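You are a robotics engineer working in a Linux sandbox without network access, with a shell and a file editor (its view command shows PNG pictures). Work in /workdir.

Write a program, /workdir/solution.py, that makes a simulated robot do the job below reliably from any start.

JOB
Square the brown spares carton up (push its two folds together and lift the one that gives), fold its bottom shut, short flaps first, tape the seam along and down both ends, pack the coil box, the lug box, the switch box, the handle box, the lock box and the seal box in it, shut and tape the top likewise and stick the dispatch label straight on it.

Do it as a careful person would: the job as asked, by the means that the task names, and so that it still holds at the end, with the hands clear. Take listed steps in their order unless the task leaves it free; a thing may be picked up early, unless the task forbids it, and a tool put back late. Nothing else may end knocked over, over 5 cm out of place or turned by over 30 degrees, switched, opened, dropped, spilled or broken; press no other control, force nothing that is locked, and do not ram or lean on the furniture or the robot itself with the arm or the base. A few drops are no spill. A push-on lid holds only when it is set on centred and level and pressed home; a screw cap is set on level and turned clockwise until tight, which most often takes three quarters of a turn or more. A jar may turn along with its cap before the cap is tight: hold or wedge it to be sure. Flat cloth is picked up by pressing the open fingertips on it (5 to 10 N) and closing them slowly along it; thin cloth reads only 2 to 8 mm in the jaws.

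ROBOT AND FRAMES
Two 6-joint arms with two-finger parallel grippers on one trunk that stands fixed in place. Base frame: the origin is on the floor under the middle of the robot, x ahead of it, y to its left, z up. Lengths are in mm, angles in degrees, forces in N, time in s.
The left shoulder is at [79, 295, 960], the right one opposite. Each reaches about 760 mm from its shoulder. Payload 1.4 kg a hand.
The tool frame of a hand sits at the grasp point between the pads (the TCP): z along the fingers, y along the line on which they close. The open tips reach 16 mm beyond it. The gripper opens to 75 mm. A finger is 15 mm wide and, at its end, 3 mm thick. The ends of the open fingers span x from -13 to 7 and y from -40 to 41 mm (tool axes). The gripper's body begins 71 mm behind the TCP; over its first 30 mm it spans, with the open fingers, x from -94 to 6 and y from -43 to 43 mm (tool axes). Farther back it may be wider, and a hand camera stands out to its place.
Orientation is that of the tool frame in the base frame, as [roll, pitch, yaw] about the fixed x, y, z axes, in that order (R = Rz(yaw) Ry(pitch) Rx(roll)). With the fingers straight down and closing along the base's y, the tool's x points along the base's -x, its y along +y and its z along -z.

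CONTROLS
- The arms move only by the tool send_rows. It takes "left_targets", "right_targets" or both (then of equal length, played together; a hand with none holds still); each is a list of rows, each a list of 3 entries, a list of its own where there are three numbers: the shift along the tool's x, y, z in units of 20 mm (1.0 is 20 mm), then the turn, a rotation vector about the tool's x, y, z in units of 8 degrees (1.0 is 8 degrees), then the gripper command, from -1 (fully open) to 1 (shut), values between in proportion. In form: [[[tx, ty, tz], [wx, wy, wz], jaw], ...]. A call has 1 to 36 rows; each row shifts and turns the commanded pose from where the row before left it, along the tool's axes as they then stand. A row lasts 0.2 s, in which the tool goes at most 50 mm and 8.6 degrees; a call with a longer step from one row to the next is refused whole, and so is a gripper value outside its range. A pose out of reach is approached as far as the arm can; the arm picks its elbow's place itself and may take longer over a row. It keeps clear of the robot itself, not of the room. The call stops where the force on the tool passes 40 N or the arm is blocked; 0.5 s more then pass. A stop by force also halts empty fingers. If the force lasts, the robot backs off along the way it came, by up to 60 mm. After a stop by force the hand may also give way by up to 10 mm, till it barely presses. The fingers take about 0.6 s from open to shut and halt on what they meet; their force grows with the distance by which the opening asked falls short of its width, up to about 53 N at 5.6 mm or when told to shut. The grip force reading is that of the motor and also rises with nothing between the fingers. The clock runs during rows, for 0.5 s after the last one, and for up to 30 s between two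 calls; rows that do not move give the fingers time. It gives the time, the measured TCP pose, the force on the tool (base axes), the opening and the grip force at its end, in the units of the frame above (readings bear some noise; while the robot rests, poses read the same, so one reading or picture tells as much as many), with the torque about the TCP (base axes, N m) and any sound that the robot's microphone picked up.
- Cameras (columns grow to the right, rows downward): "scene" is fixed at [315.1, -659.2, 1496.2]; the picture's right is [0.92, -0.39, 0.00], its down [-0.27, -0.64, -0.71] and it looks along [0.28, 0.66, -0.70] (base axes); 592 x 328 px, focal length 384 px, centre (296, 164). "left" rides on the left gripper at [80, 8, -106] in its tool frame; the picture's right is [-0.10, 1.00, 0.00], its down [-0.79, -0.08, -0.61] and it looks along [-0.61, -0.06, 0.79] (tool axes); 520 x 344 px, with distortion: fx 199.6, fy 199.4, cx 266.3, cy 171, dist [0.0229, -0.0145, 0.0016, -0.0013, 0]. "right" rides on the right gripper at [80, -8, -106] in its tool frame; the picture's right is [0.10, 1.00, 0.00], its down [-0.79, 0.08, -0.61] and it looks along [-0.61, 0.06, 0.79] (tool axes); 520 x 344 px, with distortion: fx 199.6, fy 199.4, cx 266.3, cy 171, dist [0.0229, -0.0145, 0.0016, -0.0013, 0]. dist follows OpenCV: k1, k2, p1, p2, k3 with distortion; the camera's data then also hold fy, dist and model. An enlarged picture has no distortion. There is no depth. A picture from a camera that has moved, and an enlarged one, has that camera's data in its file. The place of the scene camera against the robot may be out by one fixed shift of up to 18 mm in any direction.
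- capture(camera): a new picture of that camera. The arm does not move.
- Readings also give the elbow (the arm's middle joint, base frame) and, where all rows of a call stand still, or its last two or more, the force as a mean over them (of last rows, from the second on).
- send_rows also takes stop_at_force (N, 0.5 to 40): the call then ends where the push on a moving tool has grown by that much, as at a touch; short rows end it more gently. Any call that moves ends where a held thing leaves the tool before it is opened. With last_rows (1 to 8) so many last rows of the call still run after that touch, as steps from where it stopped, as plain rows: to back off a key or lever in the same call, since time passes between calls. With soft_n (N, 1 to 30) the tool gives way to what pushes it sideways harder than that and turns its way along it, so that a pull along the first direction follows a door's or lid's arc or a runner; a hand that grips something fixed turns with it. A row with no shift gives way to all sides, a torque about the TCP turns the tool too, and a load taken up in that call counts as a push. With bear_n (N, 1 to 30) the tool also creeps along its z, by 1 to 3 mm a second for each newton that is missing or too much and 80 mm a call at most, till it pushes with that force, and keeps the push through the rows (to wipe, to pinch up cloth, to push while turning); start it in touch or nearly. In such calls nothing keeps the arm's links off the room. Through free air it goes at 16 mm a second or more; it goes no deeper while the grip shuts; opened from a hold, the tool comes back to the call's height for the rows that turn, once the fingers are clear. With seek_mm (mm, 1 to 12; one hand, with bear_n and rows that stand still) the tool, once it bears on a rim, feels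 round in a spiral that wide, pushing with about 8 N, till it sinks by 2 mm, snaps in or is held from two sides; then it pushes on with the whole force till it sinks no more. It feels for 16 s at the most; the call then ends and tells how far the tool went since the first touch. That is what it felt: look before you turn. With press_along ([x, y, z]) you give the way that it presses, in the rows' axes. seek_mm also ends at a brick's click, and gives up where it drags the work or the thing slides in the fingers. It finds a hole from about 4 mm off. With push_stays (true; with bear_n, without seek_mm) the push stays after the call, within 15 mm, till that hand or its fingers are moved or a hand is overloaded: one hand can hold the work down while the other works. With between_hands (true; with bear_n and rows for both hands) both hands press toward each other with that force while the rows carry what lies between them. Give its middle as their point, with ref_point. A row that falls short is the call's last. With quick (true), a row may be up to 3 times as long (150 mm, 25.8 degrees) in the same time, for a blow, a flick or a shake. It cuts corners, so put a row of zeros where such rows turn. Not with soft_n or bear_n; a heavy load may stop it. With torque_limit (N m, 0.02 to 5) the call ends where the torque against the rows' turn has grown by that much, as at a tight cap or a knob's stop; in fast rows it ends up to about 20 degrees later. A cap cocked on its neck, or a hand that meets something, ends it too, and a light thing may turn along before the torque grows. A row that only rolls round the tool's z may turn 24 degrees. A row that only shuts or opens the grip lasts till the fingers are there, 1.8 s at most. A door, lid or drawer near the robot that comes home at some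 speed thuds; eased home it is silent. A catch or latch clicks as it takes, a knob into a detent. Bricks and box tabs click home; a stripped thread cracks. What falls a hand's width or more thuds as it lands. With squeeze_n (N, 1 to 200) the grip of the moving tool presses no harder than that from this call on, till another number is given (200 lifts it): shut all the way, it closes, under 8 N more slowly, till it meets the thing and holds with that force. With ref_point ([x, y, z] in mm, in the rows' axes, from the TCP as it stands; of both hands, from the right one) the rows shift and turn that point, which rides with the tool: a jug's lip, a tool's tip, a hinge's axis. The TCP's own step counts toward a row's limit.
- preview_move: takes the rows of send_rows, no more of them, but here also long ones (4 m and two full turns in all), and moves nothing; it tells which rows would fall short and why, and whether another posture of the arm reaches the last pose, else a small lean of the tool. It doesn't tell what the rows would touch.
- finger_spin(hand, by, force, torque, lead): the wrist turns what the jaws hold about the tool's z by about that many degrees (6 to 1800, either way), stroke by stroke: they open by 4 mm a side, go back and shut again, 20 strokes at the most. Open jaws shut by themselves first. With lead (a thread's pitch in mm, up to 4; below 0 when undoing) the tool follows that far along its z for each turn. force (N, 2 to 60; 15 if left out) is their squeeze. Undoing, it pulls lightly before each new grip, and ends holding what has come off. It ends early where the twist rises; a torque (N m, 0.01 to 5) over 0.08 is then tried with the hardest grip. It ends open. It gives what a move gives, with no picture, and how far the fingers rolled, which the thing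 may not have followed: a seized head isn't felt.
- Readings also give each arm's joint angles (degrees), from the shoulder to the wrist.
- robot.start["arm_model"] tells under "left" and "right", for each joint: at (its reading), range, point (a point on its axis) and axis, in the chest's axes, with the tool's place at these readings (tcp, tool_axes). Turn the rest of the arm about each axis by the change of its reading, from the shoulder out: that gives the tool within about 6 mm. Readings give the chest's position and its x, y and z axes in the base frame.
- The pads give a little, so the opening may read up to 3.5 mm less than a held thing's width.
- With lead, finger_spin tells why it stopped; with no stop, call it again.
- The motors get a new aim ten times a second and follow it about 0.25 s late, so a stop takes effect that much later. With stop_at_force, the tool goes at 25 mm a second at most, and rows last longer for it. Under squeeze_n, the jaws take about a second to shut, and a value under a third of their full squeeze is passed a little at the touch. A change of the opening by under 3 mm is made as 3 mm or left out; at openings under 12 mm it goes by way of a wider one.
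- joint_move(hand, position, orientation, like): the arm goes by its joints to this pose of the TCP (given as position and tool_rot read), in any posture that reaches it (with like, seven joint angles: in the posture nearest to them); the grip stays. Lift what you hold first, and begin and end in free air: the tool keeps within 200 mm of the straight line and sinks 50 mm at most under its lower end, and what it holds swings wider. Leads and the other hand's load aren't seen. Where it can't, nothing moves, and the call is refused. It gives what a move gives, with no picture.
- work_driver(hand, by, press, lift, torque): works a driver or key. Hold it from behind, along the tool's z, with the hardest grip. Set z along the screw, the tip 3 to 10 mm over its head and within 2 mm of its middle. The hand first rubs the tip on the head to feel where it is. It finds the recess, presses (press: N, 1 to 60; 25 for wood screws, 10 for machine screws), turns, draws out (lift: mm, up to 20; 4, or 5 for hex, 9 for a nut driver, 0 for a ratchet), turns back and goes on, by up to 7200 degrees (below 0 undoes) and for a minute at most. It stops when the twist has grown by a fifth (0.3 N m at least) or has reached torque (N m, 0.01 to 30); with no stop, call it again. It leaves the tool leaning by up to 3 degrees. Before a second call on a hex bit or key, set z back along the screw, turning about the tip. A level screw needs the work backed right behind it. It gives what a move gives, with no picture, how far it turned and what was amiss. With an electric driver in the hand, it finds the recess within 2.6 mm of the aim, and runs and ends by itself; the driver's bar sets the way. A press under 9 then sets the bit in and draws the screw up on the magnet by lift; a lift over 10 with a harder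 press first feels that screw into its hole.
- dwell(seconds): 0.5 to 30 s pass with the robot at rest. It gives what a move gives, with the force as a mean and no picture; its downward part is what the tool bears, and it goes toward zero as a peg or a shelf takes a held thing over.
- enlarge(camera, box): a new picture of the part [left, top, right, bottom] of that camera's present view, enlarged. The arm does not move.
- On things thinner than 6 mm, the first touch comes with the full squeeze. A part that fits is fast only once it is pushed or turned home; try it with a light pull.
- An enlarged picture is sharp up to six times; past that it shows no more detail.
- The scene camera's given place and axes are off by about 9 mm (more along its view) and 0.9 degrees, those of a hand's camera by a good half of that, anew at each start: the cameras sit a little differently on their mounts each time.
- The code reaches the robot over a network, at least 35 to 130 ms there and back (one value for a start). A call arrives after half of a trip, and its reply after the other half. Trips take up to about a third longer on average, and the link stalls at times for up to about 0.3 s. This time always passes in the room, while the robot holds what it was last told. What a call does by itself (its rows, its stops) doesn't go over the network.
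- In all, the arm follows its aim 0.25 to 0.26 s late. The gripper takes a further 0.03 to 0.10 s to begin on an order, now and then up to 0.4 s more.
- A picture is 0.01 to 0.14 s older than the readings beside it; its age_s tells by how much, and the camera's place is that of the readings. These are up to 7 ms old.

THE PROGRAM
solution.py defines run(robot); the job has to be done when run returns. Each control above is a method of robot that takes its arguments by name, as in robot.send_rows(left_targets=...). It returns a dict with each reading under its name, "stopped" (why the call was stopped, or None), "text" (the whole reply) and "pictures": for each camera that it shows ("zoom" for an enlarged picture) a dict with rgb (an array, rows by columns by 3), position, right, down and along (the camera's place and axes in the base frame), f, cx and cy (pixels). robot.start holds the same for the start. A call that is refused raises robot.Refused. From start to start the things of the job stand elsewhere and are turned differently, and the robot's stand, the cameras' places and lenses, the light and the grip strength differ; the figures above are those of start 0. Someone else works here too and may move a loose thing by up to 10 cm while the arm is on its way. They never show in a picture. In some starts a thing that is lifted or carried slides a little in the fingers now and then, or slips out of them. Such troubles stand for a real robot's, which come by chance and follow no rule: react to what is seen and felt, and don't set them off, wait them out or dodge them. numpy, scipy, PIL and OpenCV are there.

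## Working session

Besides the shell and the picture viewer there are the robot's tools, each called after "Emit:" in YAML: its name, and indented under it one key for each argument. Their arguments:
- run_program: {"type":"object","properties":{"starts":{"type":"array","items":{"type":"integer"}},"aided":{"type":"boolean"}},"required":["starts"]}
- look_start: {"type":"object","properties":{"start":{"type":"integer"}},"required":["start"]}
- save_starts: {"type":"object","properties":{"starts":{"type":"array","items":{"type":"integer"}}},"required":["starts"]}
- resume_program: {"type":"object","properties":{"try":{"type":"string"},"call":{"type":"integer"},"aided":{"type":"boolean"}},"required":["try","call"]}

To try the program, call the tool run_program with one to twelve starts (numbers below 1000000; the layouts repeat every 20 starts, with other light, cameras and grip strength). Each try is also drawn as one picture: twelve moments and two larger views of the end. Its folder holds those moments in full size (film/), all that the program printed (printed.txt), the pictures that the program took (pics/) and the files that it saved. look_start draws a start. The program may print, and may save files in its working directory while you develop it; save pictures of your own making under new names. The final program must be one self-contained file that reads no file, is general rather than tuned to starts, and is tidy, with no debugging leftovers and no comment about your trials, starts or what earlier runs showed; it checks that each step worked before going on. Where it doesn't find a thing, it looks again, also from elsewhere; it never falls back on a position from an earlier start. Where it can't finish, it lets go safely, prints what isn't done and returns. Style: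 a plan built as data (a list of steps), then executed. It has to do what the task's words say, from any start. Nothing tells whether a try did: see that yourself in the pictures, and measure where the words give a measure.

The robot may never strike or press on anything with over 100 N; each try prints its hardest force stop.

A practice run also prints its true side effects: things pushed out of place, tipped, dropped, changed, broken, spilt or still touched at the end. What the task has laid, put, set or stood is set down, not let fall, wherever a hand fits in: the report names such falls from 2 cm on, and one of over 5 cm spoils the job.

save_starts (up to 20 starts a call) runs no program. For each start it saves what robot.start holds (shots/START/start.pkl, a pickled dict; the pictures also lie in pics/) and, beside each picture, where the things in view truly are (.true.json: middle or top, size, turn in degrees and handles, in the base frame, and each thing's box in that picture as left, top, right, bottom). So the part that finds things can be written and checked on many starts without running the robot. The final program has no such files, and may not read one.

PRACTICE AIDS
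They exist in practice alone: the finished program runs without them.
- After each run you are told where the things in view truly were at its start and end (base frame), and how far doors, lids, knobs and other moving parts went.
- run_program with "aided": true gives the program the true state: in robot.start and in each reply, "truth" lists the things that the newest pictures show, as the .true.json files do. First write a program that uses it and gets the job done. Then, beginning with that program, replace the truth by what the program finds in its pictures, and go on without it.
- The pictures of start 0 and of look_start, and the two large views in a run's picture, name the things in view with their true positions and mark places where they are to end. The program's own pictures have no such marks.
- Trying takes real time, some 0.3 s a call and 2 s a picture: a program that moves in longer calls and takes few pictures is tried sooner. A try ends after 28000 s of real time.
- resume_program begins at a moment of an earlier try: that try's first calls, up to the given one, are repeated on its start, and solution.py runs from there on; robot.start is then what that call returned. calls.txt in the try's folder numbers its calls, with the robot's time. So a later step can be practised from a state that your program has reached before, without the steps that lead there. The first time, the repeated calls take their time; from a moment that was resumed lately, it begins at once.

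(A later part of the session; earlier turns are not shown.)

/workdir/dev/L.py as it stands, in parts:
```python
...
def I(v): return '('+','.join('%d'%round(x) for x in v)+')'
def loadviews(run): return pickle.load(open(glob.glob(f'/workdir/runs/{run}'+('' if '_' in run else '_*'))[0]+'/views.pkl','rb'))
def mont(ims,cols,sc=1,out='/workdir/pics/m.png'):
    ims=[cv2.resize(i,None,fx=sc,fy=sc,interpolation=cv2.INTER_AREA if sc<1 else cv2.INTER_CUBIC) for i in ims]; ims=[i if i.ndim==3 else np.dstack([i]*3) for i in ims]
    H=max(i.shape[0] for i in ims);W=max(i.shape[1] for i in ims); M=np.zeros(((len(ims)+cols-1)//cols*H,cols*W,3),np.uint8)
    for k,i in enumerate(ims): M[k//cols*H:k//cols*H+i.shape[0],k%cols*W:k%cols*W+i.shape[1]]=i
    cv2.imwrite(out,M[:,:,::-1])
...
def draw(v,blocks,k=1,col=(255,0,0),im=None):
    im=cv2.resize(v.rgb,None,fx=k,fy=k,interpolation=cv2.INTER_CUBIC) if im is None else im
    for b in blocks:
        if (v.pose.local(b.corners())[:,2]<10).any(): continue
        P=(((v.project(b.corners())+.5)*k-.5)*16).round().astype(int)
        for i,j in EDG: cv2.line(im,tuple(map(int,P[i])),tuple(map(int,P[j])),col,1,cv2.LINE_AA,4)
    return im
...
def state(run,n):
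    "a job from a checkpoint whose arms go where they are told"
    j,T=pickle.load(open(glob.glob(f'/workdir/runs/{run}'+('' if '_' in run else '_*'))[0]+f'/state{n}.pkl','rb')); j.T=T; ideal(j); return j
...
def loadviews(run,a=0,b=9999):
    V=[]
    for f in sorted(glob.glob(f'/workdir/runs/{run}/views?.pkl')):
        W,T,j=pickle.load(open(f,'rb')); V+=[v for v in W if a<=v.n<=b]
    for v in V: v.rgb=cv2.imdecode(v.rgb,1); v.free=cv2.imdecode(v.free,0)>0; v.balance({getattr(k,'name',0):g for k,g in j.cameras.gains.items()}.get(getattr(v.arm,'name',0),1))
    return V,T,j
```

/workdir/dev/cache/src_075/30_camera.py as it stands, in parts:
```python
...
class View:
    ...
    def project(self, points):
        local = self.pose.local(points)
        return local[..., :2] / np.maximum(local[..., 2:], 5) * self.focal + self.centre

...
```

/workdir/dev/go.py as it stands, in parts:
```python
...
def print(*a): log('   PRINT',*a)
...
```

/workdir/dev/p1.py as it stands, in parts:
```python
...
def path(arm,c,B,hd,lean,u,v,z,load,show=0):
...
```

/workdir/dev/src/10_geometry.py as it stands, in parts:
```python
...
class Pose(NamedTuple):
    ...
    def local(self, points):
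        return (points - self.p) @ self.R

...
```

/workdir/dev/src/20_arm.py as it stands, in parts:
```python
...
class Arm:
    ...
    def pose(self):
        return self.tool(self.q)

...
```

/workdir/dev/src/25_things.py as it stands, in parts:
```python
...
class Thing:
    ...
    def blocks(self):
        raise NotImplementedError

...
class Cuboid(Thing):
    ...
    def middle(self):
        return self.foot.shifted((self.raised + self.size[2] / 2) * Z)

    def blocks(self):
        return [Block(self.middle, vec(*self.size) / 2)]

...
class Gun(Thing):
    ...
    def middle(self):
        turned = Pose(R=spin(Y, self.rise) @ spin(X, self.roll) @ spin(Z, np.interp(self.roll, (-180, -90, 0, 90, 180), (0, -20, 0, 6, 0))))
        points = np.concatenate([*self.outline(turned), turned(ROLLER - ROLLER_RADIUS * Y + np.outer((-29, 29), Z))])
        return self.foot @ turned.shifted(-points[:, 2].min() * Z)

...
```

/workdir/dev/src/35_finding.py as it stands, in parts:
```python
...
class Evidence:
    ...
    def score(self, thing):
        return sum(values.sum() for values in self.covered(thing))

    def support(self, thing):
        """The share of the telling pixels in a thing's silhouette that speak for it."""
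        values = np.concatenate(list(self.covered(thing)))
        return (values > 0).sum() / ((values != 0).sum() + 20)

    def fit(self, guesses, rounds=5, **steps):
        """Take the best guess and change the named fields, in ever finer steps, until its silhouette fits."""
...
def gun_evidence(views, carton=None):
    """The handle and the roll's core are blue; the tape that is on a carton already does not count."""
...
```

```bash
cd /workdir/dev && cat > y_.py <<'E'
exec(open('L.py').read())
for d in sorted(glob.glob('/workdir/runs/*_start*')):
    if int(os.path.basename(d)[:3])>=65 and os.path.exists(d+'/state38.pkl'):
        try: j=state(os.path.basename(d),38)
        except Exception as e: print(d,e); continue
        g=j.things['gun']; t=j.T.get('blue tape gun'); print(os.path.basename(d),I((g.x,g.y,g.yaw)),(I(t['centre']),t['yaw'], I(g.middle((-37.5,-9.5,0))-t['centre'])) if t else None)
E
python3 y_.py; cat src/35_finding.py; ls /workdir/runs/075_start34 | head -30
```

```text
065_start1 (577,-609,7) ('(535,-622,769)', 5.0, '(6,-1,0)')
065_start2 (598,-602,19) ('(572,-621,769)', 17.0, '(-6,-2,0)')
065_start3 (603,-479,14) ('(573,-500,769)', 13.0, '(-4,3,0)')
065_start9 (465,-723,20) ('(439,-743,769)', 18.0, '(-6,-2,0)')
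066_start10 (559,-590,13) ('(540,-614,769)', 11.0, '(-16,6,0)')
066_start11 (535,-537,22) ('(510,-567,769)', 21.0, '(-6,7,0)')
066_start20 (569,-557,23) ('(552,-575,769)', 22.0, '(-13,-6,0)')
066_start4 (620,-609,20) ('(600,-628,769)', 17.0, '(-13,-3,0)')
066_start5 (519,-660,11) ('(481,-673,769)', 9.0, '(3,-3,0)')
066_start6 (642,-650,-14) ('(613,-650,769)', -15.0, '(-10,0,0)')
066_start7 (505,-524,12) ('(464,-546,769)', 10.0, '(7,4,0)')
066_start8 (571,-562,0) ('(534,-575,769)', -3.0, '(0,4,0)')
067_start12 (686,-521,3) ('(654,-528,769)', 3.0, '(-5,-4,0)')
067_start13 (549,-586,21) ('(525,-610,769)', 20.0, '(-7,2,0)')
067_start14 (545,-645,39) ('(506,-686,769)', 38.0, '(16,10,0)')
067_start15 (610,-636,7) ('(565,-655,769)', 4.0, '(9,6,0)')
067_start16 (580,-622,9) ('(547,-632,769)', 8.0, '(-2,-5,0)')
067_start17 (631,-562,-2) ('(597,-567,769)', -3.0, '(-3,-3,0)')
067_start18 (627,-542,11) ('(594,-557,769)', 9.0, '(-2,-1,0)')
067_start19 (556,-432,31) ('(535,-460,769)', 30.0, '(-6,0,0)')
069_start1 (577,-608,7) ('(535,-622,769)', 5.0, '(6,-1,0)')
069_start2 (597,-602,18) ('(572,-621,769)', 17.0, '(-8,-2,0)')
069_start3 (603,-479,13) ('(573,-500,769)', 13.0, '(-4,3,0)')
069_start4 (621,-610,19) ('(600,-628,769)', 17.0, '(-12,-3,0)')
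070_start1 (577,-608,8) ('(535,-622,769)', 5.0, '(6,0,0)')
070_start10 (559,-591,14) ('(540,-614,769)', 11.0, '(-15,5,0)')
070_start2 (597,-602,18) ('(572,-621,769)', 17.0, '(-8,-2,0)')
070_start9 (465,-722,21) ('(439,-743,769)', 18.0, '(-5,-1,0)')
071_start1 (578,-610,7) ('(535,-622,769)', 5.0, '(7,-2,0)')
071_start10 (559,-591,13) ('(540,-614,769)', 11.0, '(-15,5,0)')
071_start2 (597,-602,18) ('(572,-621,769)', 17.0, '(-8,-2,0)')
071_start9 (467,-729,18) ('(439,-743,769)', 18.0, '(-5,-6,0)')
072_start21 (574,-609,7) ('(535,-622,769)', 5.0, '(3,0,0)')
072_start23 (602,-478,13) ('(573,-500,769)', 13.0, '(-6,4,0)')
072_start24 (620,-606,20) ('(600,-628,769)', 17.0, '(-12,1,0)')
072_start25 (511,-661,10) ('(481,-673,769)', 9.0, '(-6,-4,0)')
072_start26 (638,-651,-14) ('(613,-650,769)', -15.0, '(-14,-1,0)')
072_start29 (468,-722,20) ('(439,-743,769)', 18.0, '(-3,0,0)')
072_start30 (566,-586,14) ('(540,-614,769)', 11.0, '(-8,10,0)')
072_start32 (690,-516,4) ('(654,-528,769)', 3.0, '(-1,1,0)')
072_start35 (604,-639,7) ('(565,-655,769)', 4.0, '(2,3,0)')
075_start32 (690,-516,4) ('(654,-528,769)', 3.0, '(0,1,0)')
075_start34 (542,-647,177) ('(506,-686,769)', 38.0, '(74,46,0)')
075_start36 (575,-623,9) ('(547,-632,769)', 8.0, '(-8,-6,0)')
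075_start37 (633,-561,-2) ('(597,-567,769)', -3.0, '(-2,-2,0)')
075_start38 (623,-546,11) ('(594,-557,769)', 9.0, '(-6,-5,0)')
075_start39 (555,-434,31) ('(535,-460,769)', 30.0, '(-7,-2,0)')
075_start40 (569,-556,22) ('(552,-575,769)', 22.0, '(-14,-5,0)')
075_start41 (575,-611,6) ('(535,-622,769)', 5.0, '(4,-3,0)')
075_start45 (514,-660,10) ('(481,-673,769)', 9.0, '(-2,-3,0)')
075_start47 (504,-524,12) ('(464,-546,769)', 10.0, '(5,4,0)')
075_start48 (570,-563,-1) ('(534,-575,769)', -3.0, '(-2,3,0)')
075_start49 (469,-718,21) ('(439,-743,769)', 18.0, '(-1,3,0)')
# ----------------------------------------------------------------------------------------------- finding things

CELL = 4.0
MAP_X, MAP_Y = np.meshgrid(np.arange(150, 1000, CELL), np.arange(-1100, 750, CELL), indexing='ij')


def colour_map(views, colours, height=0.0, screen=None):
    """For each cell of a level map, the share of the views that see it, past any screen, in one of the named colours."""
    points = np.stack([MAP_X, MAP_Y, np.full_like(MAP_X, TABLE + height)], axis=-1)
    coloured, seen = 0, 0.5
    for view in views:
        clear = ~screen.hides(points, view.pose.p) if screen else 1
        coloured = coloured + clear * view.sample(view.mask(colours), points)
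        seen = seen + clear * view.sample(view.free, points)
    return coloured / seen


def smoothed(chart, size):
    return cv2.GaussianBlur(np.float32(chart), (0, 0), size / CELL)


def peak(chart):
    """The place and the value of a map's highest cell."""
    cell = chart.argmax()
    return MAP_X.flat[cell], MAP_Y.flat[cell], chart.flat[cell]


def remoteness(thing):
    """How far each cell of the map is from a thing."""
    return np.hypot(MAP_X - thing.x, MAP_Y - thing.y)


def silhouette(view, solids):
    """Convex solids drawn in a view: the mask, and the part of the picture that it covers."""
    outlines = [view.project(solid) for solid in solids if (view.pose.local(solid)[:, 2] > 5).all()]
    every = np.concatenate(outlines or [np.zeros((1, 2))])
    low = np.clip(every.min(axis=0).astype(int), 0, np.array(view.shape[::-1]) - 1)
    high = np.clip(every.max(axis=0).astype(int) + 2, low + 1, view.shape[::-1])
    mask = np.zeros((high - low)[::-1], np.uint8)
    for outline in outlines:
        cv2.fillConvexPoly(mask, cv2.convexHull(np.int32((outline - low) * 16)), 1, cv2.LINE_8, 4)
    return mask, (slice(low[1], high[1]), slice(low[0], high[0]))


def hulls(mask):
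    """A mask with each of its patches made convex."""
    patches = cv2.morphologyEx(cv2.medianBlur(np.uint8(mask), 3), cv2.MORPH_CLOSE, np.ones((7, 7)))
    for contour in cv2.findContours(patches, cv2.RETR_EXTERNAL, cv2.CHAIN_APPROX_SIMPLE)[0]:
        cv2.fillConvexPoly(patches, cv2.convexHull(contour), 1)
    return patches


class Evidence:
    """Pictures in which each pixel speaks for a thing (its own colours and any print within them) or against it."""

    def __init__(self, views, own, against, printed=None, parts=slice(None)):
        self.images = []
        self.add(views, own, against, printed, parts)

    def add(self, views, own, against, printed=None, parts=slice(None)):
        """Take in pictures whose colours go for some of the thing's solids."""
        for view in views:
            mask = view.mask(own)
            if printed:
                mask = np.maximum(mask, hulls(mask) * view.mask(printed))
            self.images.append((view, mask - view.mask(against) * (1 - mask), parts))

    def covered(self, thing):
        solids = thing.solids()
        for view, image, parts in self.images:
            mask, window = silhouette(view, solids[parts])
            yield image[window][mask > 0]

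    def score(self, thing):
        return sum(values.sum() for values in self.covered(thing))

    def support(self, thing):
        """The share of the telling pixels in a thing's silhouette that speak for it."""
        values = np.concatenate(list(self.covered(thing)))
        return (values > 0).sum() / ((values != 0).sum() + 20)

    def fit(self, guesses, rounds=5, **steps):
        """Take the best guess and change the named fields, in ever finer steps, until its silhouette fits."""
        thing = max(guesses, key=self.score)
        best = self.score(thing)
        for scale in 0.5 ** np.arange(rounds):
            for _ in range(8):
                before = best
                for (name, step), sign in itertools.product(steps.items(), (1, -1)):
                    trial = replace(thing, **{name: getattr(thing, name) + sign * scale * step})
                    score = self.score(trial)
                    if score > best:
                        thing, best = trial, score
                if best == before:
                    break
        return thing


def find_table(views):
    """The x of the table's near edge and the y of its left and right ends."""
    top = colour_map(views, 'table carton') > 0.45
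    rows = np.flatnonzero(top.sum(axis=1) * CELL > 500)
    if not len(rows):
        raise Trouble('the table is not in view')
    columns = np.flatnonzero(top[rows[0]:rows[0] + 70].sum(axis=0) * CELL > 60)
    return MAP_X[rows[0], 0] - CELL / 2, MAP_Y[0, columns[-1]], MAP_Y[0, columns[0]]


def find_flat_carton(views):
    x, y, _ = peak(smoothed(colour_map(views, 'carton', 10), 70))
    evidence = Evidence(views, 'carton', 'table pale')
    carton = evidence.fit([Carton(x, y, yaw) for yaw in range(-170, 0, 10)], x=12, y=12, yaw=4)
    if evidence.support(carton) < 0.8:
        raise Trouble('the flat carton is not in view')
    return carton


def find_card(views, edge):
    pale = colour_map(views, 'pale', 10) * (MAP_X > edge + 300)
    foot = pale * np.roll(colour_map(views, 'table carton', 10), 6, axis=0)
    x, y, _ = peak(cv2.blur(np.float32(foot), (int(420 / CELL), 3)))
    return Evidence(views, 'pale', 'table').fit([Card(x - 15, y)], rounds=3, x=8, y=8)


def gun_evidence(views, carton=None):
    """The handle and the roll's core are blue; the tape that is on a carton already does not count."""
    for view in views if carton else ():
        strip = Block(carton.middle, vec(LENGTH / 2, TAPE_WIDTH / 2, LONG_HINGE) + 8)
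        mask, window = silhouette(view, [strip.corners()])
        view.free[window] &= (mask == 0) | (view.mask('blue')[window] > 0)
    evidence = Evidence(views, 'blue', 'table', parts=slice(2))
    evidence.add(views, 'tape', 'table', parts=slice(1, None))
    return evidence


def find_gun(views, carton=None):
    """Once there is a carton to tape, the gun may have fallen and come to rest in any attitude."""
    evidence = gun_evidence(views, carton)
    ring, core = colour_map(views, 'tape', 53), colour_map(views, 'blue', 53)
    spots = [peak(smoothed(core, 16) * smoothed(ring, 36) * smoothed(ring + core, 30) ** 2)[:2],
             peak(smoothed(ring, 25) ** 2 * smoothed(core, 80))[:2]]
    attitudes = [(0, 0)] + [(180, 0), *itertools.product((90, -90), (0, 40))] * bool(carton)
    fits = [evidence.fit([Gun(*spot, yaw + turn, *attitude) for turn in range(0, 90, 6)], rounds=2, x=10, y=10, yaw=5)
            for spot, attitude, yaw in itertools.product(spots, attitudes, range(-180, 180, 90))]
    gun = max(fits, key=lambda fit: evidence.score(fit) * (1 - 0.03 * bool(fit.roll) - 0.01 * bool(fit.rise)))
    gun = evidence.fit([gun], x=4, y=4, yaw=2, **dict.fromkeys(['roll', 'rise'] * bool(gun.rise), 6))
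    if evidence.support(gun) < 0.8:
        raise Trouble('the tape gun is not in view')
    return gun


def find_feeder(views, edge):
    """The label feeder and the label that it holds out."""
    top = FEEDER_SIZE[2]
    region = (MAP_X > edge + 200) & (MAP_X < edge + 520)
    chart = smoothed(colour_map(views, 'pale', top), 25) * smoothed(colour_map(views, 'green', top), 35)
    x, y, _ = peak(chart * smoothed(colour_map(views, 'dark', top / 2), 35) * region)
    guesses = [Cuboid(x, y, yaw, tuple(LABEL_SIZE), top - 0.5) for yaw in range(-150, -20, 10)]
    evidence = Evidence(views, 'pale green', 'dark table')
    label = evidence.fit(guesses, x=8, y=8, yaw=4)
    if evidence.support(label) < 0.7:
        raise Trouble('the label is not in view')
    guess = Cuboid(*label.foot(26 * Y)[:2], label.yaw, tuple(FEEDER_SIZE))
    return Evidence(views, 'dark', 'table').fit([guess], rounds=3, x=3, y=3), label


def find_box(views, name, region, raised=0.0, screen=None):
    """A box that lies in a region of the map, on whichever side; None if none is seen."""
    colour, size = BOXES[name]
    chart = smoothed(colour_map(views, colour, raised + size[2] / 2, screen) * region, 14)
    evidence = Evidence(views, colour, 'shade' if raised else 'table', printed='pale dark')
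    shapes = [tuple(size[axis] for axis in order) for order in ((0, 1, 2), (2, 1, 0), (2, 0, 1))]
    while chart.max() > 0.06:
        x, y, _ = peak(chart)
        fits = [evidence.fit([Cuboid(x, y, yaw, shape, raised)], rounds=2, x=6, y=6, yaw=14)
                for shape in shapes for yaw in range(-90, 90, 45)]
        box = evidence.fit(fits, rounds=3, x=2, y=2, yaw=4)
        if evidence.support(box) > 0.6 and region.flat[remoteness(box).argmin()]:
            return box
        chart *= remoteness(Thing(x, y)) > 60
    return None


calls.txt
film.png
log.pkl
log.txt
printed.txt
solution.py
state176.pkl
state38.pkl
```

```bash
cd /workdir/dev && python3 b.py go STOP=1
```

```text
smoke ok send_rows
```

Emit:
run_program:
  starts: [34]
  aided: true

```text
start 34: the program ran to its end; ended at 77 s after 38 calls; force stops 0; side effects: none; picture: runs/078_start34/film.png
truly, at the start (base frame, mm): coil box middle [500.0, 120.0, 759.0], turned 128.0 degrees; brown spares carton inside top [382.0, -296.0, 818.0], turned -61.0 degrees; lug box middle [437.0, -27.0, 757.0], turned 172.0 degrees; switch box middle [543.0, -96.0, 755.0], turned -101.0 degrees; handle box middle [387.0, 205.0, 754.0], turned -132.0 degrees; lock box middle [412.0, 78.0, 753.0], turned -88.0 degrees; seal box middle [340.0, 52.0, 752.0], turned -103.0 degrees; dispatch label middle [651.0, -3.0, 815.0], turned -99.0 degrees; brown spares carton left bottom flap middle [330.0, -284.0, 748.0], turned to 0.0 degrees (shut 90.0, open 0.0); brown spares carton front bottom flap middle [343.0, -317.0, 742.0], turned to 0.0 degrees (shut 90.0, open 0.0); brown spares carton left wall middle [404.0, -243.0, 748.0], turned to 2.0 degrees (shut 90.0, open 0.0);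 brown spares carton back bottom flap middle [416.0, -448.0, 751.0], turned to 0.0 degrees (shut 90.0, open 0.0); brown spares carton left top flap middle [479.0, -203.0, 748.0], turned to 0.0 degrees (shut 90.0, open 0.0); brown spares carton front top flap middle [499.0, -231.0, 742.0], turned to 0.0 degrees (shut 90.0, open 0.0); brown spares carton back wall middle [493.0, -406.0, 751.0], turned to 178.0 degrees (shut 90.0, open 0.0); brown spares carton back top flap middle [571.0, -363.0, 751.0], turned to 0.0 degrees (shut 90.0, open 0.0)
truly, at the end (base frame, mm): brown spares carton middle [421.0, -274.0, 742.0], turned -61.0 degrees; coil box middle [500.0, 120.0, 759.0], turned 128.0 degrees; brown spares carton inside top [382.0, -296.0, 818.0], turned -61.0 degrees; lug box middle [437.0, -27.0, 757.0], turned 172.0 degrees; switch box middle [543.0, -96.0, 755.0], turned -101.0 degrees; handle box middle [387.0, 205.0, 754.0], turned -132.0 degrees; lock box middle [412.0, 78.0, 753.0], turned -88.0 degrees; seal box middle [340.0, 52.0, 752.0], turned -103.0 degrees; dispatch label middle [651.0, -3.0, 815.0], turned -99.0 degrees; brown spares carton left bottom flap middle [330.0, -284.0, 748.0], turned to 0.0 degrees (shut 90.0, open 0.0); brown spares carton left wall middle [404.0, -243.0, 748.0], turned to 2.0 degrees (shut 90.0, open 0.0); brown spares carton front bottom flap middle [343.0, -317.0, 742.0], turned to 0.0 degrees (shut 90.0, open 0.0); brown spares carton left top flap middle [479.0, -203.0, 748.0], turned to 0.0 degrees (shut 90.0, open 0.0); brown spares carton front top flap middle [499.0, -231.0, 742.0], turned to 0.0 degrees (shut 90.0, open 0.0); brown spares carton back bottom flap middle [416.0, -448.0, 751.0], turned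 to 0.0 degrees (shut 90.0, open 0.0); brown spares carton back wall middle [493.0, -406.0, 751.0], turned to 178.0 degrees (shut 90.0, open 0.0)
truly, parts that move: brown spares carton left bottom flap turns from 90 (shut) to 0 (open) degrees: 0 at the start, 0 to 0 on the way, 0 at the end; brown spares carton front bottom flap turns from 90 (shut) to 0 (open) degrees: 0 at the start, 0 to 0 on the way, 0 at the end; brown spares carton left wall turns from 90 (shut) to 0 (open) degrees: 2 at the start, 2 to 2 on the way, 2 at the end; brown spares carton back bottom flap turns from 90 (shut) to 0 (open) degrees: 0 at the start, 0 to 0 on the way, 0 at the end; brown spares carton left top flap turns from 90 (shut) to 0 (open) degrees: 0 at the start, 0 to 0 on the way, 0 at the end; brown spares carton front top flap turns from 90 (shut) to 0 (open) degrees: 0 at the start, 0 to 0 on the way, 0 at the end; brown spares carton back wall turns from 90 (shut) to 0 (open) degrees: 178 at the start, 178 to 178 on the way, 178 at the end; brown spares carton back top flap turns from 90 (shut) to 0 (open) degrees: 0 at the start, 0 to 0 on the way, 0 at the end
```

```bash
cd /workdir/dev && cat > y_.py <<'E'
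exec(open('L.py').read())
V,T,j=loadviews('078_start34'); g=j.things['gun']; print(g)
ev=gun_evidence(V); 
for yaw in (38,177): 
    f=ev.fit([replace(g,yaw=yaw)],x=4,y=4,yaw=2); print(f,ev.score(f),ev.support(f))
W=[v for v in V if (v.pose.local(g.middle.p)[2]>50) and (abs(v.project(g.middle.p)/v.shape[::-1]-.5)<.5).all()]
mont([draw(v,g.blocks()) for v in W[:6]],3)
E
python3 y_.py
```

```text
Gun(x=np.float64(543.5), y=np.float64(-646.25), yaw=np.float64(37.875), roll=0, rise=0)
Gun(x=np.float64(543.5), y=np.float64(-646.25), yaw=np.float64(39.0), roll=0, rise=0) 10213.0 0.938257803766446
Gun(x=np.float64(543.5), y=np.float64(-646.25), yaw=np.float64(179.0), roll=0, rise=0) 6217.0 0.7234119258778571
```

View /workdir/pics/m.png

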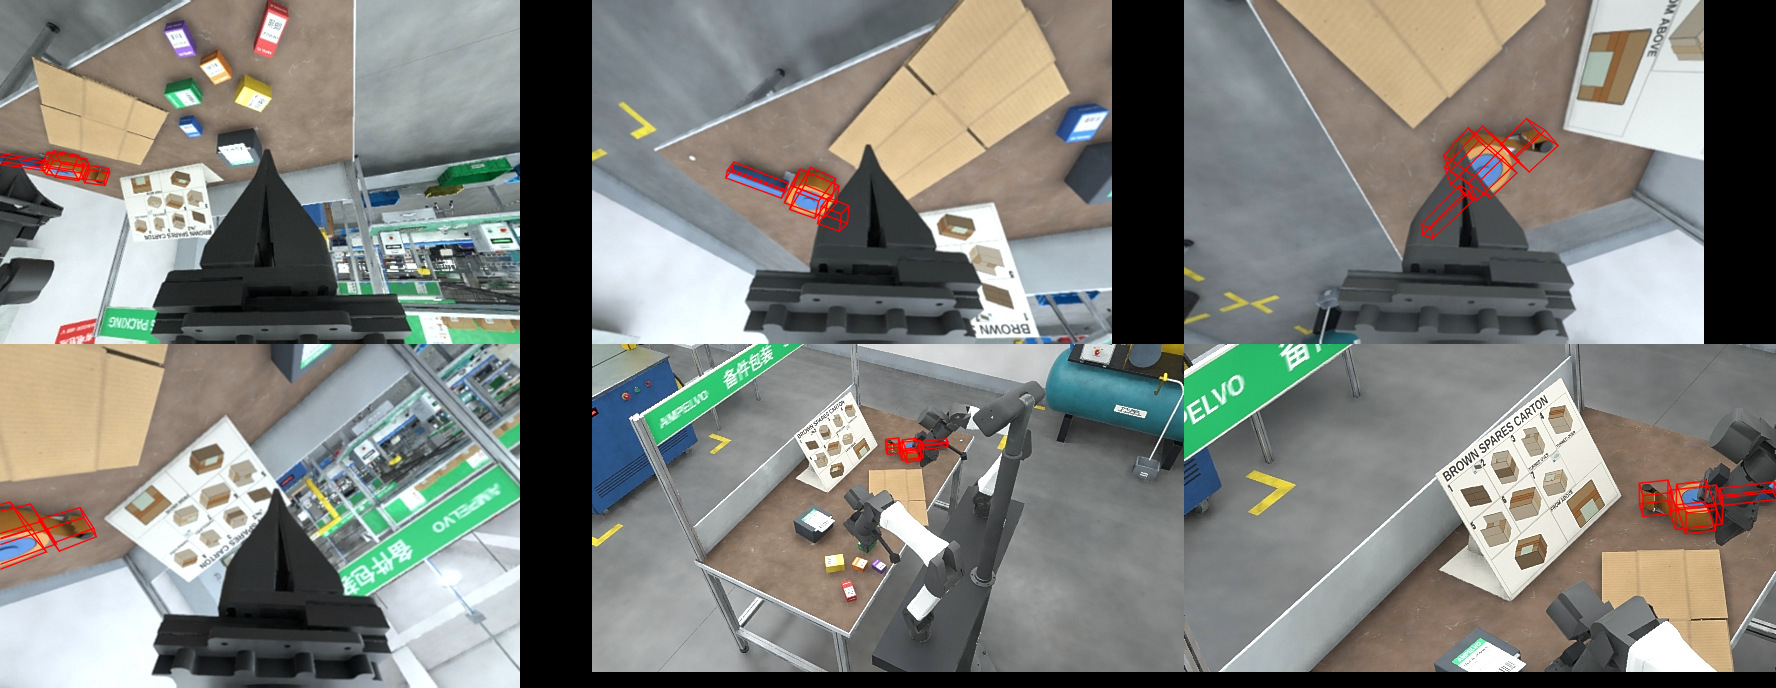

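```bash
cd /workdir/dev && OMP_NUM_THREADS=1 python3 feas.py 14; cp -r src cache/src_079; python3 b.py go
```

```text
14 tu(403,-145) pa(393,-65) 8:0.25 12:0.27 31:0.27 se,lo,lu,sw,co,lu,sw,ha  87s
smoke ok send_rows
```

Emit:
run_program:
  starts: [32,34,40,47,49,50,51,53,56,57]
  aided: true

```text
start 32: the simulator could not run this start; take another

start 34: the program did not end by itself; ended at 772 s after 428 calls; force stops 0; side effects: spares gun is still touched; picture: runs/079_start34/film.png
truly, at the start (base frame, mm): coil box middle [500.0, 120.0, 759.0], turned 128.0 degrees; brown spares carton inside top [382.0, -296.0, 818.0], turned -61.0 degrees; lug box middle [437.0, -27.0, 757.0], turned 172.0 degrees; switch box middle [543.0, -96.0, 755.0], turned -101.0 degrees; handle box middle [387.0, 205.0, 754.0], turned -132.0 degrees; lock box middle [412.0, 78.0, 753.0], turned -88.0 degrees; seal box middle [340.0, 52.0, 752.0], turned -103.0 degrees; dispatch label middle [651.0, -3.0, 815.0], turned -99.0 degrees; brown spares carton left bottom flap middle [330.0, -284.0, 748.0], turned to 0.0 degrees (shut 90.0, open 0.0); brown spares carton front bottom flap middle [343.0, -317.0, 742.0], turned to 0.0 degrees (shut 90.0, open 0.0); brown spares carton left wall middle [404.0, -243.0, 748.0], turned to 2.0 degrees (shut 90.0, open 0.0); brown spares carton back bottom flap middle [416.0, -448.0, 751.0], turned to 0.0 degrees (shut 90.0, open 0.0); brown spares carton left top flap middle [479.0, -203.0, 748.0], turned to 0.0 degrees (shut 90.0, open 0.0); brown spares carton front top flap middle [499.0, -231.0, 742.0], turned to 0.0 degrees (shut 90.0, open 0.0); brown spares carton back wall middle [493.0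, -406.0, 751.0], turned to 178.0 degrees (shut 90.0, open 0.0); brown spares carton back top flap middle [571.0, -363.0, 751.0], turned to 0.0 degrees (shut 90.0, open 0.0)
truly, at the end (base frame, mm): brown spares carton middle [382.0, -206.0, 866.0], turned -36.0 degrees; coil box middle [497.0, 125.0, 759.0], turned 121.0 degrees; brown spares carton inside top [426.0, -144.0, 911.0], turned -36.0 degrees; lug box middle [405.0, 295.0, 757.0], turned 179.0 degrees; switch box middle [575.0, 193.0, 755.0], turned 179.0 degrees; handle box middle [387.0, 205.0, 754.0], turned -132.0 degrees; lock box middle [477.0, 220.0, 753.0], turned -1.0 degrees; seal box middle [352.0, 147.0, 752.0], turned -41.0 degrees; dispatch label middle [651.0, -3.0, 815.0], turned -99.0 degrees; blue tape gun middle [349.0, -538.0, 971.0], turned -3.0 degrees; brown spares carton left bottom flap middle [366.0, -100.0, 911.0], turned to 93.2 degrees (shut 90.0, open 0.0); brown spares carton left wall middle [335.0, -78.0, 866.0], turned to 90.6 degrees (shut 90.0, open 0.0); brown spares carton front bottom flap middle [404.0, -175.0, 917.0], turned to 90.4 degrees (shut 90.0, open 0.0); brown spares carton back bottom flap middle [447.0, -111.0, 917.0], turned to 90.5 degrees (shut 90.0, open 0.0); brown spares carton back wall middle [469.0, -80.0, 866.0], turned to 89.4 degrees (shut 90.0, open 0.0); brown spares carton front top flap middle [382.0, -206.0, 778.0], turned to 0.6 degrees (shut 90.0, open 0.0)
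truly, parts that move: brown spares carton left bottom flap turns from 90 (shut) to 0 (open) degrees: 0 at the start, 0 to 151.4 on the way, 93.2 at the end; brown spares carton front bottom flap turns from 90 (shut) to 0 (open) degrees: 0 at the start, -3.9 to 90.5 on the way, 90.4 at the end; brown spares carton left wall turns from 90 (shut) to 0 (open) degrees: 2 at the start, 2 to 102.5 on the way, 90.6 at the end; brown spares carton back bottom flap turns from 90 (shut) to 0 (open) degrees: 0 at the start, -4.7 to 90.5 on the way, 90.5 at the end; brown spares carton left top flap turns from 90 (shut) to 0 (open) degrees: 0 at the start, 0 to 0 on the way, 0 at the end; brown spares carton front top flap turns from 90 (shut) to 0 (open) degrees: 0 at the start, 0 to 5.3 on the way, 0.6 at the end; brown spares carton back wall turns from 90 (shut) to 0 (open) degrees: 178 at the start, 45 to 178 on the way, 89.4 at the end; brown spares carton back top flap turns from 90 (shut) to 0 (open) degrees: 0 at the start, 0 to 8.7 on the way, 2.5 at the end

start 40: the program ran to its end; ended at 2016 s after 1046 calls; force stops 0; side effects: none; picture: runs/079_start40/film.png
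truly, at the start (base frame, mm): brown spares carton middle [493.0, -65.0, 742.0], turned -75.0 degrees; coil box middle [620.0, 199.0, 759.0], turned -93.0 degrees; brown spares carton inside top [450.0, -76.0, 818.0], turned -75.0 degrees; lug box middle [615.0, 103.0, 757.0], turned 108.0 degrees; switch box middle [524.0, 132.0, 755.0], turned -177.0 degrees; handle box middle [436.0, 208.0, 754.0], turned -80.0 degrees; lock box middle [573.0, 320.0, 753.0], turned -13.0 degrees; seal box middle [492.0, 302.0, 752.0], turned -3.0 degrees; dispatch label middle [725.0, 154.0, 815.0], turned -79.0 degrees; brown spares carton left bottom flap middle [402.0, -53.0, 748.0], turned to 0.0 degrees (shut 90.0, open 0.0); brown spares carton front bottom flap middle [407.0, -88.0, 742.0], turned to 0.0 degrees (shut 90.0, open 0.0); brown spares carton left wall middle [484.0, -31.0, 748.0], turned to 2.0 degrees (shut 90.0, open 0.0); brown spares carton back bottom flap middle [445.0, -233.0, 751.0], turned to 0.0 degrees (shut 90.0, open 0.0); brown spares carton back wall middle [531.0, -210.0, 751.0], turned to 178.0 degrees (shut 90.0, open 0.0); brown spares carton left top flap middle [567.0, -10.0, 748.0], turned to 0.0 degrees (shut 90.0, open 0.0); brown spares carton front top flap middle [579.0, -43.0, 742.0], turned to 0.0 degrees (shut 90.0, open 0.0)
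truly, at the end (base frame, mm): brown spares carton middle [476.0, -70.0, 792.0], turned -35.0 degrees; seal box middle [521.0, -154.0, 759.0], turned -121.0 degrees; dispatch label middle [451.0, -102.0, 845.0], turned -124.0 degrees; brown spares carton back top flap middle [413.0, -166.0, 843.0], turned to 90.2 degrees (shut 90.0, open 0.0); brown spares carton back wall middle [391.0, -198.0, 792.0], turned to 91.1 degrees (shut 90.0, open 0.0); brown spares carton left top flap middle [374.0, -91.0, 839.0], turned to 89.9 degrees (shut 90.0, open 0.0); brown spares carton right top flap middle [494.0, -176.0, 839.0], turned to 89.9 degrees (shut 90.0, open 0.0); brown spares carton front top flap middle [455.0, -101.0, 843.0], turned to 90.2 degrees (shut 90.0, open 0.0); brown spares carton left wall middle [342.0, -70.0, 792.0], turned to 88.9 degrees (shut 90.0, open 0.0); brown spares carton right wall middle [526.0, -197.0, 792.0], turned to 88.9 degrees (shut 90.0, open 0.0)
truly, parts that move: brown spares carton left bottom flap turns from 90 (shut) to 0 (open) degrees: 0 at the start, 0 to 148.4 on the way, 89.7 at the end; brown spares carton front bottom flap turns from 90 (shut) to 0 (open) degrees: 0 at the start, 0 to 90.3 on the way, 90 at the end; brown spares carton left wall turns from 90 (shut) to 0 (open) degrees: 2 at the start, 2 to 102.4 on the way, 88.9 at the end; brown spares carton back bottom flap turns from 90 (shut) to 0 (open) degrees: 0 at the start, 0 to 90.3 on the way, 90 at the end; brown spares carton back wall turns from 90 (shut) to 0 (open) degrees: 178 at the start, 45 to 178 on the way, 91.1 at the end; brown spares carton left top flap turns from 90 (shut) to 0 (open) degrees: 0 at the start, 0 to 143.6 on the way,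 89.9 at the end; brown spares carton front top flap turns from 90 (shut) to 0 (open) degrees: 0 at the start, -1.5 to 90.3 on the way, 90.2 at the end; brown spares carton back top flap turns from 90 (shut) to 0 (open) degrees: 0 at the start, -0.4 to 90.3 on the way, 90.2 at the end

start 47: the simulator could not run this start; take another

start 49: the simulator could not run this start; take another

start 50: the program ran to its end; ended at 2040 s after 985 calls; force stops 0; side effects: spares gun is still touched; picture: runs/079_start50/film.png
truly, at the start (base frame, mm): brown spares carton middle [419.0, -220.0, 742.0], turned -73.0 degrees; coil box middle [455.0, 224.0, 759.0], turned -151.0 degrees; brown spares carton inside top [376.0, -233.0, 818.0], turned -73.0 degrees; lug box middle [335.0, 205.0, 757.0], turned 51.0 degrees; switch box middle [329.0, -35.0, 755.0], turned 64.0 degrees; handle box middle [565.0, 228.0, 754.0], turned 178.0 degrees; lock box middle [326.0, 67.0, 753.0], turned -156.0 degrees; seal box middle [410.0, -6.0, 752.0], turned 52.0 degrees; dispatch label middle [556.0, 57.0, 815.0], turned -76.0 degrees; brown spares carton left bottom flap middle [327.0, -211.0, 748.0], turned to 0.0 degrees (shut 90.0, open 0.0); brown spares carton front bottom flap middle [334.0, -246.0, 742.0], turned to 0.0 degrees (shut 90.0, open 0.0); brown spares carton left wall middle [409.0, -187.0, 748.0], turned to 2.0 degrees (shut 90.0, open 0.0); brown spares carton left top flap middle [490.0, -162.0, 748.0], turned to 0.0 degrees (shut 90.0, open 0.0); brown spares carton back bottom flap middle [377.0, -389.0, 751.0], turned to 0.0 degrees (shut 90.0, open 0.0); brown spares carton front top flap middle [504.0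, -195.0, 742.0], turned to 0.0 degrees (shut 90.0, open 0.0); brown spares carton back wall middle [462.0, -364.0, 751.0], turned to 178.0 degrees (shut 90.0, open 0.0)
truly, at the end (base frame, mm): brown spares carton middle [478.0, -79.0, 792.0], turned -34.0 degrees; seal box middle [515.0, -158.0, 759.0], turned -124.0 degrees; dispatch label middle [556.0, 57.0, 815.0], turned -76.0 degrees; blue tape gun middle [379.0, -533.0, 976.0], turned 66.0 degrees; brown spares carton back top flap middle [415.0, -184.0, 866.0], turned to 53.3 degrees (shut 90.0, open 0.0); brown spares carton back wall middle [398.0, -210.0, 792.0], turned to 92.5 degrees (shut 90.0, open 0.0); brown spares carton right top flap middle [498.0, -187.0, 840.0], turned to 88.8 degrees (shut 90.0, open 0.0); brown spares carton left top flap middle [378.0, -102.0, 840.0], turned to 88.8 degrees (shut 90.0, open 0.0); brown spares carton front top flap middle [461.0, -104.0, 866.0], turned to 53.2 degrees (shut 90.0, open 0.0); brown spares carton left wall middle [345.0, -82.0, 792.0], turned to 87.5 degrees (shut 90.0, open 0.0); brown spares carton right wall middle [531.0, -207.0, 792.0], turned to 87.5 degrees (shut 90.0, open 0.0); label feeder middle [581.0, 63.0, 777.0], turned -76.0 degrees; brown spares carton back bottom flap middle [419.0, -178.0, 742.0], turned to 90.0 degrees (shut 90.0, open 0.0)
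truly, parts that move: brown spares carton left bottom flap turns from 90 (shut) to 0 (open) degrees: 0 at the start, 0 to 156.1 on the way, 89.7 at the end; brown spares carton front bottom flap turns from 90 (shut) to 0 (open) degrees: 0 at the start, -3.6 to 90.4 on the way, 90 at the end; brown spares carton left wall turns from 90 (shut) to 0 (open) degrees: 2 at the start, 2 to 101.9 on the way, 87.5 at the end; brown spares carton left top flap turns from 90 (shut) to 0 (open) degrees: 0 at the start, -1.5 to 143.6 on the way, 88.8 at the end; brown spares carton back bottom flap turns from 90 (shut) to 0 (open) degrees: 0 at the start, -3.6 to 90.3 on the way, 90 at the end; brown spares carton front top flap turns from 90 (shut) to 0 (open) degrees: 0 at the start, 0 to 90.3 on the way, 53.2 at the end; brown spares carton back wall turns from 90 (shut) to 0 (open) degrees: 178 at the start, 45 to 178 on the way, 92.5 at the end; brown spares carton back top flap turns from 90 (shut) to 0 (open) degrees: 0 at the start, 0 to 90.3 on the way, 53.3 at the end
FAILED 30 tape the right half of the top

start 51: the program ran to its end; ended at 2058 s after 1049 calls; force stops 0; side effects: none; picture: runs/079_start51/film.png
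truly, at the start (base frame, mm): brown spares carton middle [515.0, -137.0, 742.0], turned -100.0 degrees; coil box middle [370.0, 344.0, 759.0], turned -166.0 degrees; brown spares carton inside top [471.0, -129.0, 818.0], turned -100.0 degrees; lug box middle [405.0, 119.0, 757.0], turned -59.0 degrees; switch box middle [307.0, 27.0, 755.0], turned -175.0 degrees; handle box middle [320.0, -107.0, 754.0], turned -141.0 degrees; lock box middle [565.0, 335.0, 753.0], turned 125.0 degrees; seal box middle [527.0, 257.0, 752.0], turned 76.0 degrees; dispatch label middle [566.0, 140.0, 815.0], turned -77.0 degrees; brown spares carton front bottom flap middle [427.0, -122.0, 742.0], turned to 0.0 degrees (shut 90.0, open 0.0); brown spares carton back bottom flap middle [402.0, -270.0, 751.0], turned to 0.0 degrees (shut 90.0, open 0.0); brown spares carton left bottom flap middle [437.0, -88.0, 748.0], turned to 0.0 degrees (shut 90.0, open 0.0); brown spares carton right bottom flap middle [400.0, -305.0, 744.0], turned to -0.0 degrees (shut 90.0, open 0.0); brown spares carton back wall middle [490.0, -284.0, 751.0], turned to 178.0 degrees (shut 90.0, open 0.0); brown spares carton left wall middle [521.0, -102.0, 748.0], turned to 2.0 degrees (shut 90.0, open 0.0); brown spares carton right wall middle [484.0, -319.0, 744.0], turned to 2.0 degrees (shut 90.0, open 0.0)
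truly, at the end (base frame, mm): brown spares carton middle [473.0, -79.0, 792.0], turned -35.0 degrees; seal box middle [516.0, -163.0, 759.0], turned 55.0 degrees; dispatch label middle [449.0, -113.0, 845.0], turned -125.0 degrees; brown spares carton back top flap middle [411.0, -176.0, 843.0], turned to 90.2 degrees (shut 90.0, open 0.0); brown spares carton back wall middle [389.0, -208.0, 792.0], turned to 92.6 degrees (shut 90.0, open 0.0); brown spares carton left top flap middle [372.0, -99.0, 839.0], turned to 89.9 degrees (shut 90.0, open 0.0); brown spares carton right top flap middle [490.0, -187.0, 839.0], turned to 89.9 degrees (shut 90.0, open 0.0); brown spares carton front top flap middle [451.0, -110.0, 843.0], turned to 90.2 degrees (shut 90.0, open 0.0); brown spares carton left wall middle [340.0, -78.0, 792.0], turned to 87.4 degrees (shut 90.0, open 0.0); label feeder middle [591.0, 146.0, 777.0], turned -77.0 degrees; brown spares carton right wall middle [522.0, -208.0, 792.0], turned to 87.4 degrees (shut 90.0, open 0.0)
truly, parts that move: brown spares carton front bottom flap turns from 90 (shut) to 0 (open) degrees: 0 at the start, -1.9 to 90.4 on the way, 90 at the end; brown spares carton back bottom flap turns from 90 (shut) to 0 (open) degrees: 0 at the start, -1.9 to 90.3 on the way, 90 at the end; brown spares carton left bottom flap turns from 90 (shut) to 0 (open) degrees: 0 at the start, 0 to 152.2 on the way, 89.7 at the end; brown spares carton right bottom flap turns from 90 (shut) to 0 (open) degrees: -0 at the start, -0 to 147.4 on the way, 89.7 at the end; brown spares carton back wall turns from 90 (shut) to 0 (open) degrees: 178 at the start, 45 to 178 on the way, 92.6 at the end; brown spares carton left wall turns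 from 90 (shut) to 0 (open) degrees: 2 at the start, 2 to 102.4 on the way, 87.4 at the end; brown spares carton right wall turns from 90 (shut) to 0 (open) degrees: 2 at the start, 2 to 135 on the way, 87.4 at the end; brown spares carton left top flap turns from 90 (shut) to 0 (open) degrees: 0 at the start, -2.5 to 143.6 on the way, 89.9 at the end

start 53: the simulator could not run this start; take another

start 56: the program did not end by itself; ended at 661 s after 345 calls; force stops 0; side effects: spares gun is still touched; picture: runs/079_start56/film.png
truly, at the start (base frame, mm): brown spares carton middle [464.0, -155.0, 742.0], turned -75.0 degrees; coil box middle [353.0, 147.0, 759.0], turned -43.0 degrees; brown spares carton inside top [421.0, -166.0, 818.0], turned -75.0 degrees; lug box middle [633.0, -68.0, 757.0], turned -168.0 degrees; switch box middle [626.0, 253.0, 755.0], turned -7.0 degrees; handle box middle [536.0, 66.0, 754.0], turned 10.0 degrees; lock box middle [410.0, 17.0, 753.0], turned 170.0 degrees; seal box middle [458.0, 133.0, 752.0], turned -40.0 degrees; dispatch label middle [657.0, 107.0, 815.0], turned -112.0 degrees; brown spares carton left bottom flap middle [373.0, -143.0, 748.0], turned to 0.0 degrees (shut 90.0, open 0.0); brown spares carton front bottom flap middle [378.0, -178.0, 742.0], turned to 0.0 degrees (shut 90.0, open 0.0); brown spares carton left wall middle [455.0, -121.0, 748.0], turned to 2.0 degrees (shut 90.0, open 0.0); brown spares carton back bottom flap middle [417.0, -323.0, 751.0], turned to 0.0 degrees (shut 90.0, open 0.0); brown spares carton left top flap middle [537.0, -99.0, 748.0], turned to 0.0 degrees (shut 90.0, open 0.0); brown spares carton back wall middle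 [503.0, -300.0, 751.0], turned to 178.0 degrees (shut 90.0, open 0.0); brown spares carton front top flap middle [550.0, -132.0, 742.0], turned to 0.0 degrees (shut 90.0, open 0.0)
truly, at the end (base frame, mm): brown spares carton middle [384.0, -201.0, 866.0], turned -34.0 degrees; coil box middle [353.0, 147.0, 759.0], turned -43.0 degrees; brown spares carton inside top [427.0, -138.0, 911.0], turned -34.0 degrees; lug box middle [539.0, 152.0, 757.0], turned 123.0 degrees; switch box middle [626.0, 253.0, 755.0], turned -7.0 degrees; handle box middle [335.0, 300.0, 754.0], turned 141.0 degrees; lock box middle [410.0, 224.0, 753.0], turned -180.0 degrees; seal box middle [458.0, 133.0, 752.0], turned -40.0 degrees; dispatch label middle [657.0, 107.0, 815.0], turned -112.0 degrees; blue tape gun middle [386.0, -531.0, 973.0], turned -23.0 degrees; brown spares carton front bottom flap middle [405.0, -170.0, 917.0], turned to 90.5 degrees (shut 90.0, open 0.0); brown spares carton left wall middle [334.0, -75.0, 866.0], turned to 89.8 degrees (shut 90.0, open 0.0); brown spares carton left bottom flap middle [365.0, -97.0, 911.0], turned to 92.7 degrees (shut 90.0, open 0.0); brown spares carton front top flap middle [385.0, -201.0, 778.0], turned to 1.6 degrees (shut 90.0, open 0.0); brown spares carton back bottom flap middle [448.0, -106.0, 917.0], turned to 90.5 degrees (shut 90.0, open 0.0); brown spares carton back wall middle [470.0, -74.0, 866.0], turned to 90.2 degrees (shut 90.0, open 0.0)
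truly, parts that move: brown spares carton left bottom flap turns from 90 (shut) to 0 (open) degrees: 0 at the start, 0 to 153 on the way, 92.7 at the end; brown spares carton front bottom flap turns from 90 (shut) to 0 (open) degrees: 0 at the start, 0 to 90.5 on the way, 90.5 at the end; brown spares carton left wall turns from 90 (shut) to 0 (open) degrees: 2 at the start, 2 to 102.1 on the way, 89.8 at the end; brown spares carton back bottom flap turns from 90 (shut) to 0 (open) degrees: 0 at the start, 0 to 90.5 on the way, 90.5 at the end; brown spares carton left top flap turns from 90 (shut) to 0 (open) degrees: 0 at the start, 0 to 0 on the way, 0 at the end; brown spares carton back wall turns from 90 (shut) to 0 (open) degrees: 178 at the start, 45 to 178 on the way, 90.2 at the end; brown spares carton front top flap turns from 90 (shut) to 0 (open) degrees: 0 at the start, 0 to 6.2 on the way, 1.6 at the end; brown spares carton back top flap turns from 90 (shut) to 0 (open) degrees: 0 at the start, 0 to 3.6 on the way, 0.3 at the end

start 57: the simulator could not run this start; take another
```

```bash
cd /workdir/dev; free -m; cat /sys/fs/cgroup/memory.max /sys/fs/cgroup/memory.events 2>/dev/null; for d in /workdir/runs/079*; do echo "$d $(ls $d | wc -l) $(stat -c %y $d/log.txt | cut -c12-19)"; tail -3 $d/log.txt | cut -c1-160; tail -3 $d/printed.txt | cut -c1-200; done 2>&1
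```

```text
               total        used        free      shared  buff/cache   available
Mem:            3984         353        3339          13         518        3631
Swap:              0           0           0
/workdir/runs/079_start32 24 21:43:23
   carton err (2,-3) in: co(4,-28,-3)4/(-1,-28)
CHECKPOINT 471  t 877.2
== 20 pack the lug box  #471
/workdir/runs/079_start34 20 21:40:40
  !! 424 771.8 {'heard': 'snap'}
   tint 0 (0,0,0,0,0,0,0,0,0,0,0)
   tint 0 (0,0,0,0,0,0,0,0,0,0,0)
/workdir/runs/079_start40 49 23:07:46
   carton err (1,-2) in: co(2,-33,-5)1/(-1,-35) lu(10,35,-3)1/(10,33) sw(-73,-34,-1)1/(-79,-35) ha(-65,29,-1)-1/(-70,28) lo(79,-30,-1)0/(78,-37) se(84,33,-1)4/(
CHECKPOINT 1046  t 2016.0
FINISHED real 6367 s
/workdir/runs/079_start47 19 21:44:45
== 15 lay the tape gun down AGAIN 5 #472
   EXC act Trouble('the jaws missed the tape gun') #490 ['lay_gun_down', 'shift_gun', 'pick_gun']
   PRINT Trouble: the jaws missed the tape gun
/workdir/runs/079_start49 22 22:43:11
CHECKPOINT 425  t 832.0
== 18 stand it on its bottom  #425
   seen (344,-153,-90) corner 90  (0,0,0,0) | true bt=1 ft=1 lw=88 rb=90 c(423,-157,792) -91 90
/workdir/runs/079_start50 39 23:06:50
   carton err (3,-2) in: co(4,-33,-3)1/(0,-36) lu(8,32,-3)-1/(7,30) sw(-72,-32,-1)0/(-69,-32) ha(-70,27,-1)0/(-73,26) lo(75,-32,-1)0/(75,-33) se(75,31,-1)0/(74,
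   NOT OK
FAILED
FAILED 30 tape the right half of the top
/workdir/runs/079_start51 49 23:09:25
   carton err (3,-4) in: co(4,-37,-5)2/(1,-40) lu(11,32,-3)-1/(8,29) sw(-69,-32,-1)0/(-69,-34) ha(-61,31,-1)-1/(-68,28) lo(79,-33,-1)0/(77,-33) se(84,32,-1)0/(8
CHECKPOINT 1049  t 2057.8
FINISHED real 6441 s
/workdir/runs/079_start53 24 21:44:01
   carton err (2,0) in: co(4,-26,-4)2/(1,-31)
CHECKPOINT 481  t 882.5
== 20 pack the lug box  #481
/workdir/runs/079_start56 19 21:37:53
  !! 341 659.9 {'heard': 'snap'}
   tint 0 (0,0,0,0,0,0,0,0,0,0,0)
   tint 0 (10,10,8,8,6,6,5,6,7,7,10)
/workdir/runs/079_start57 23 21:44:25
   seen (404,-146,-91) corner 88  (0,0,0,0) | true bt=1 ft=1 lw=87 c(476,-146,792) -91 90
CHECKPOINT 472  t 930.2
== 19 pack the coil box  #472
```

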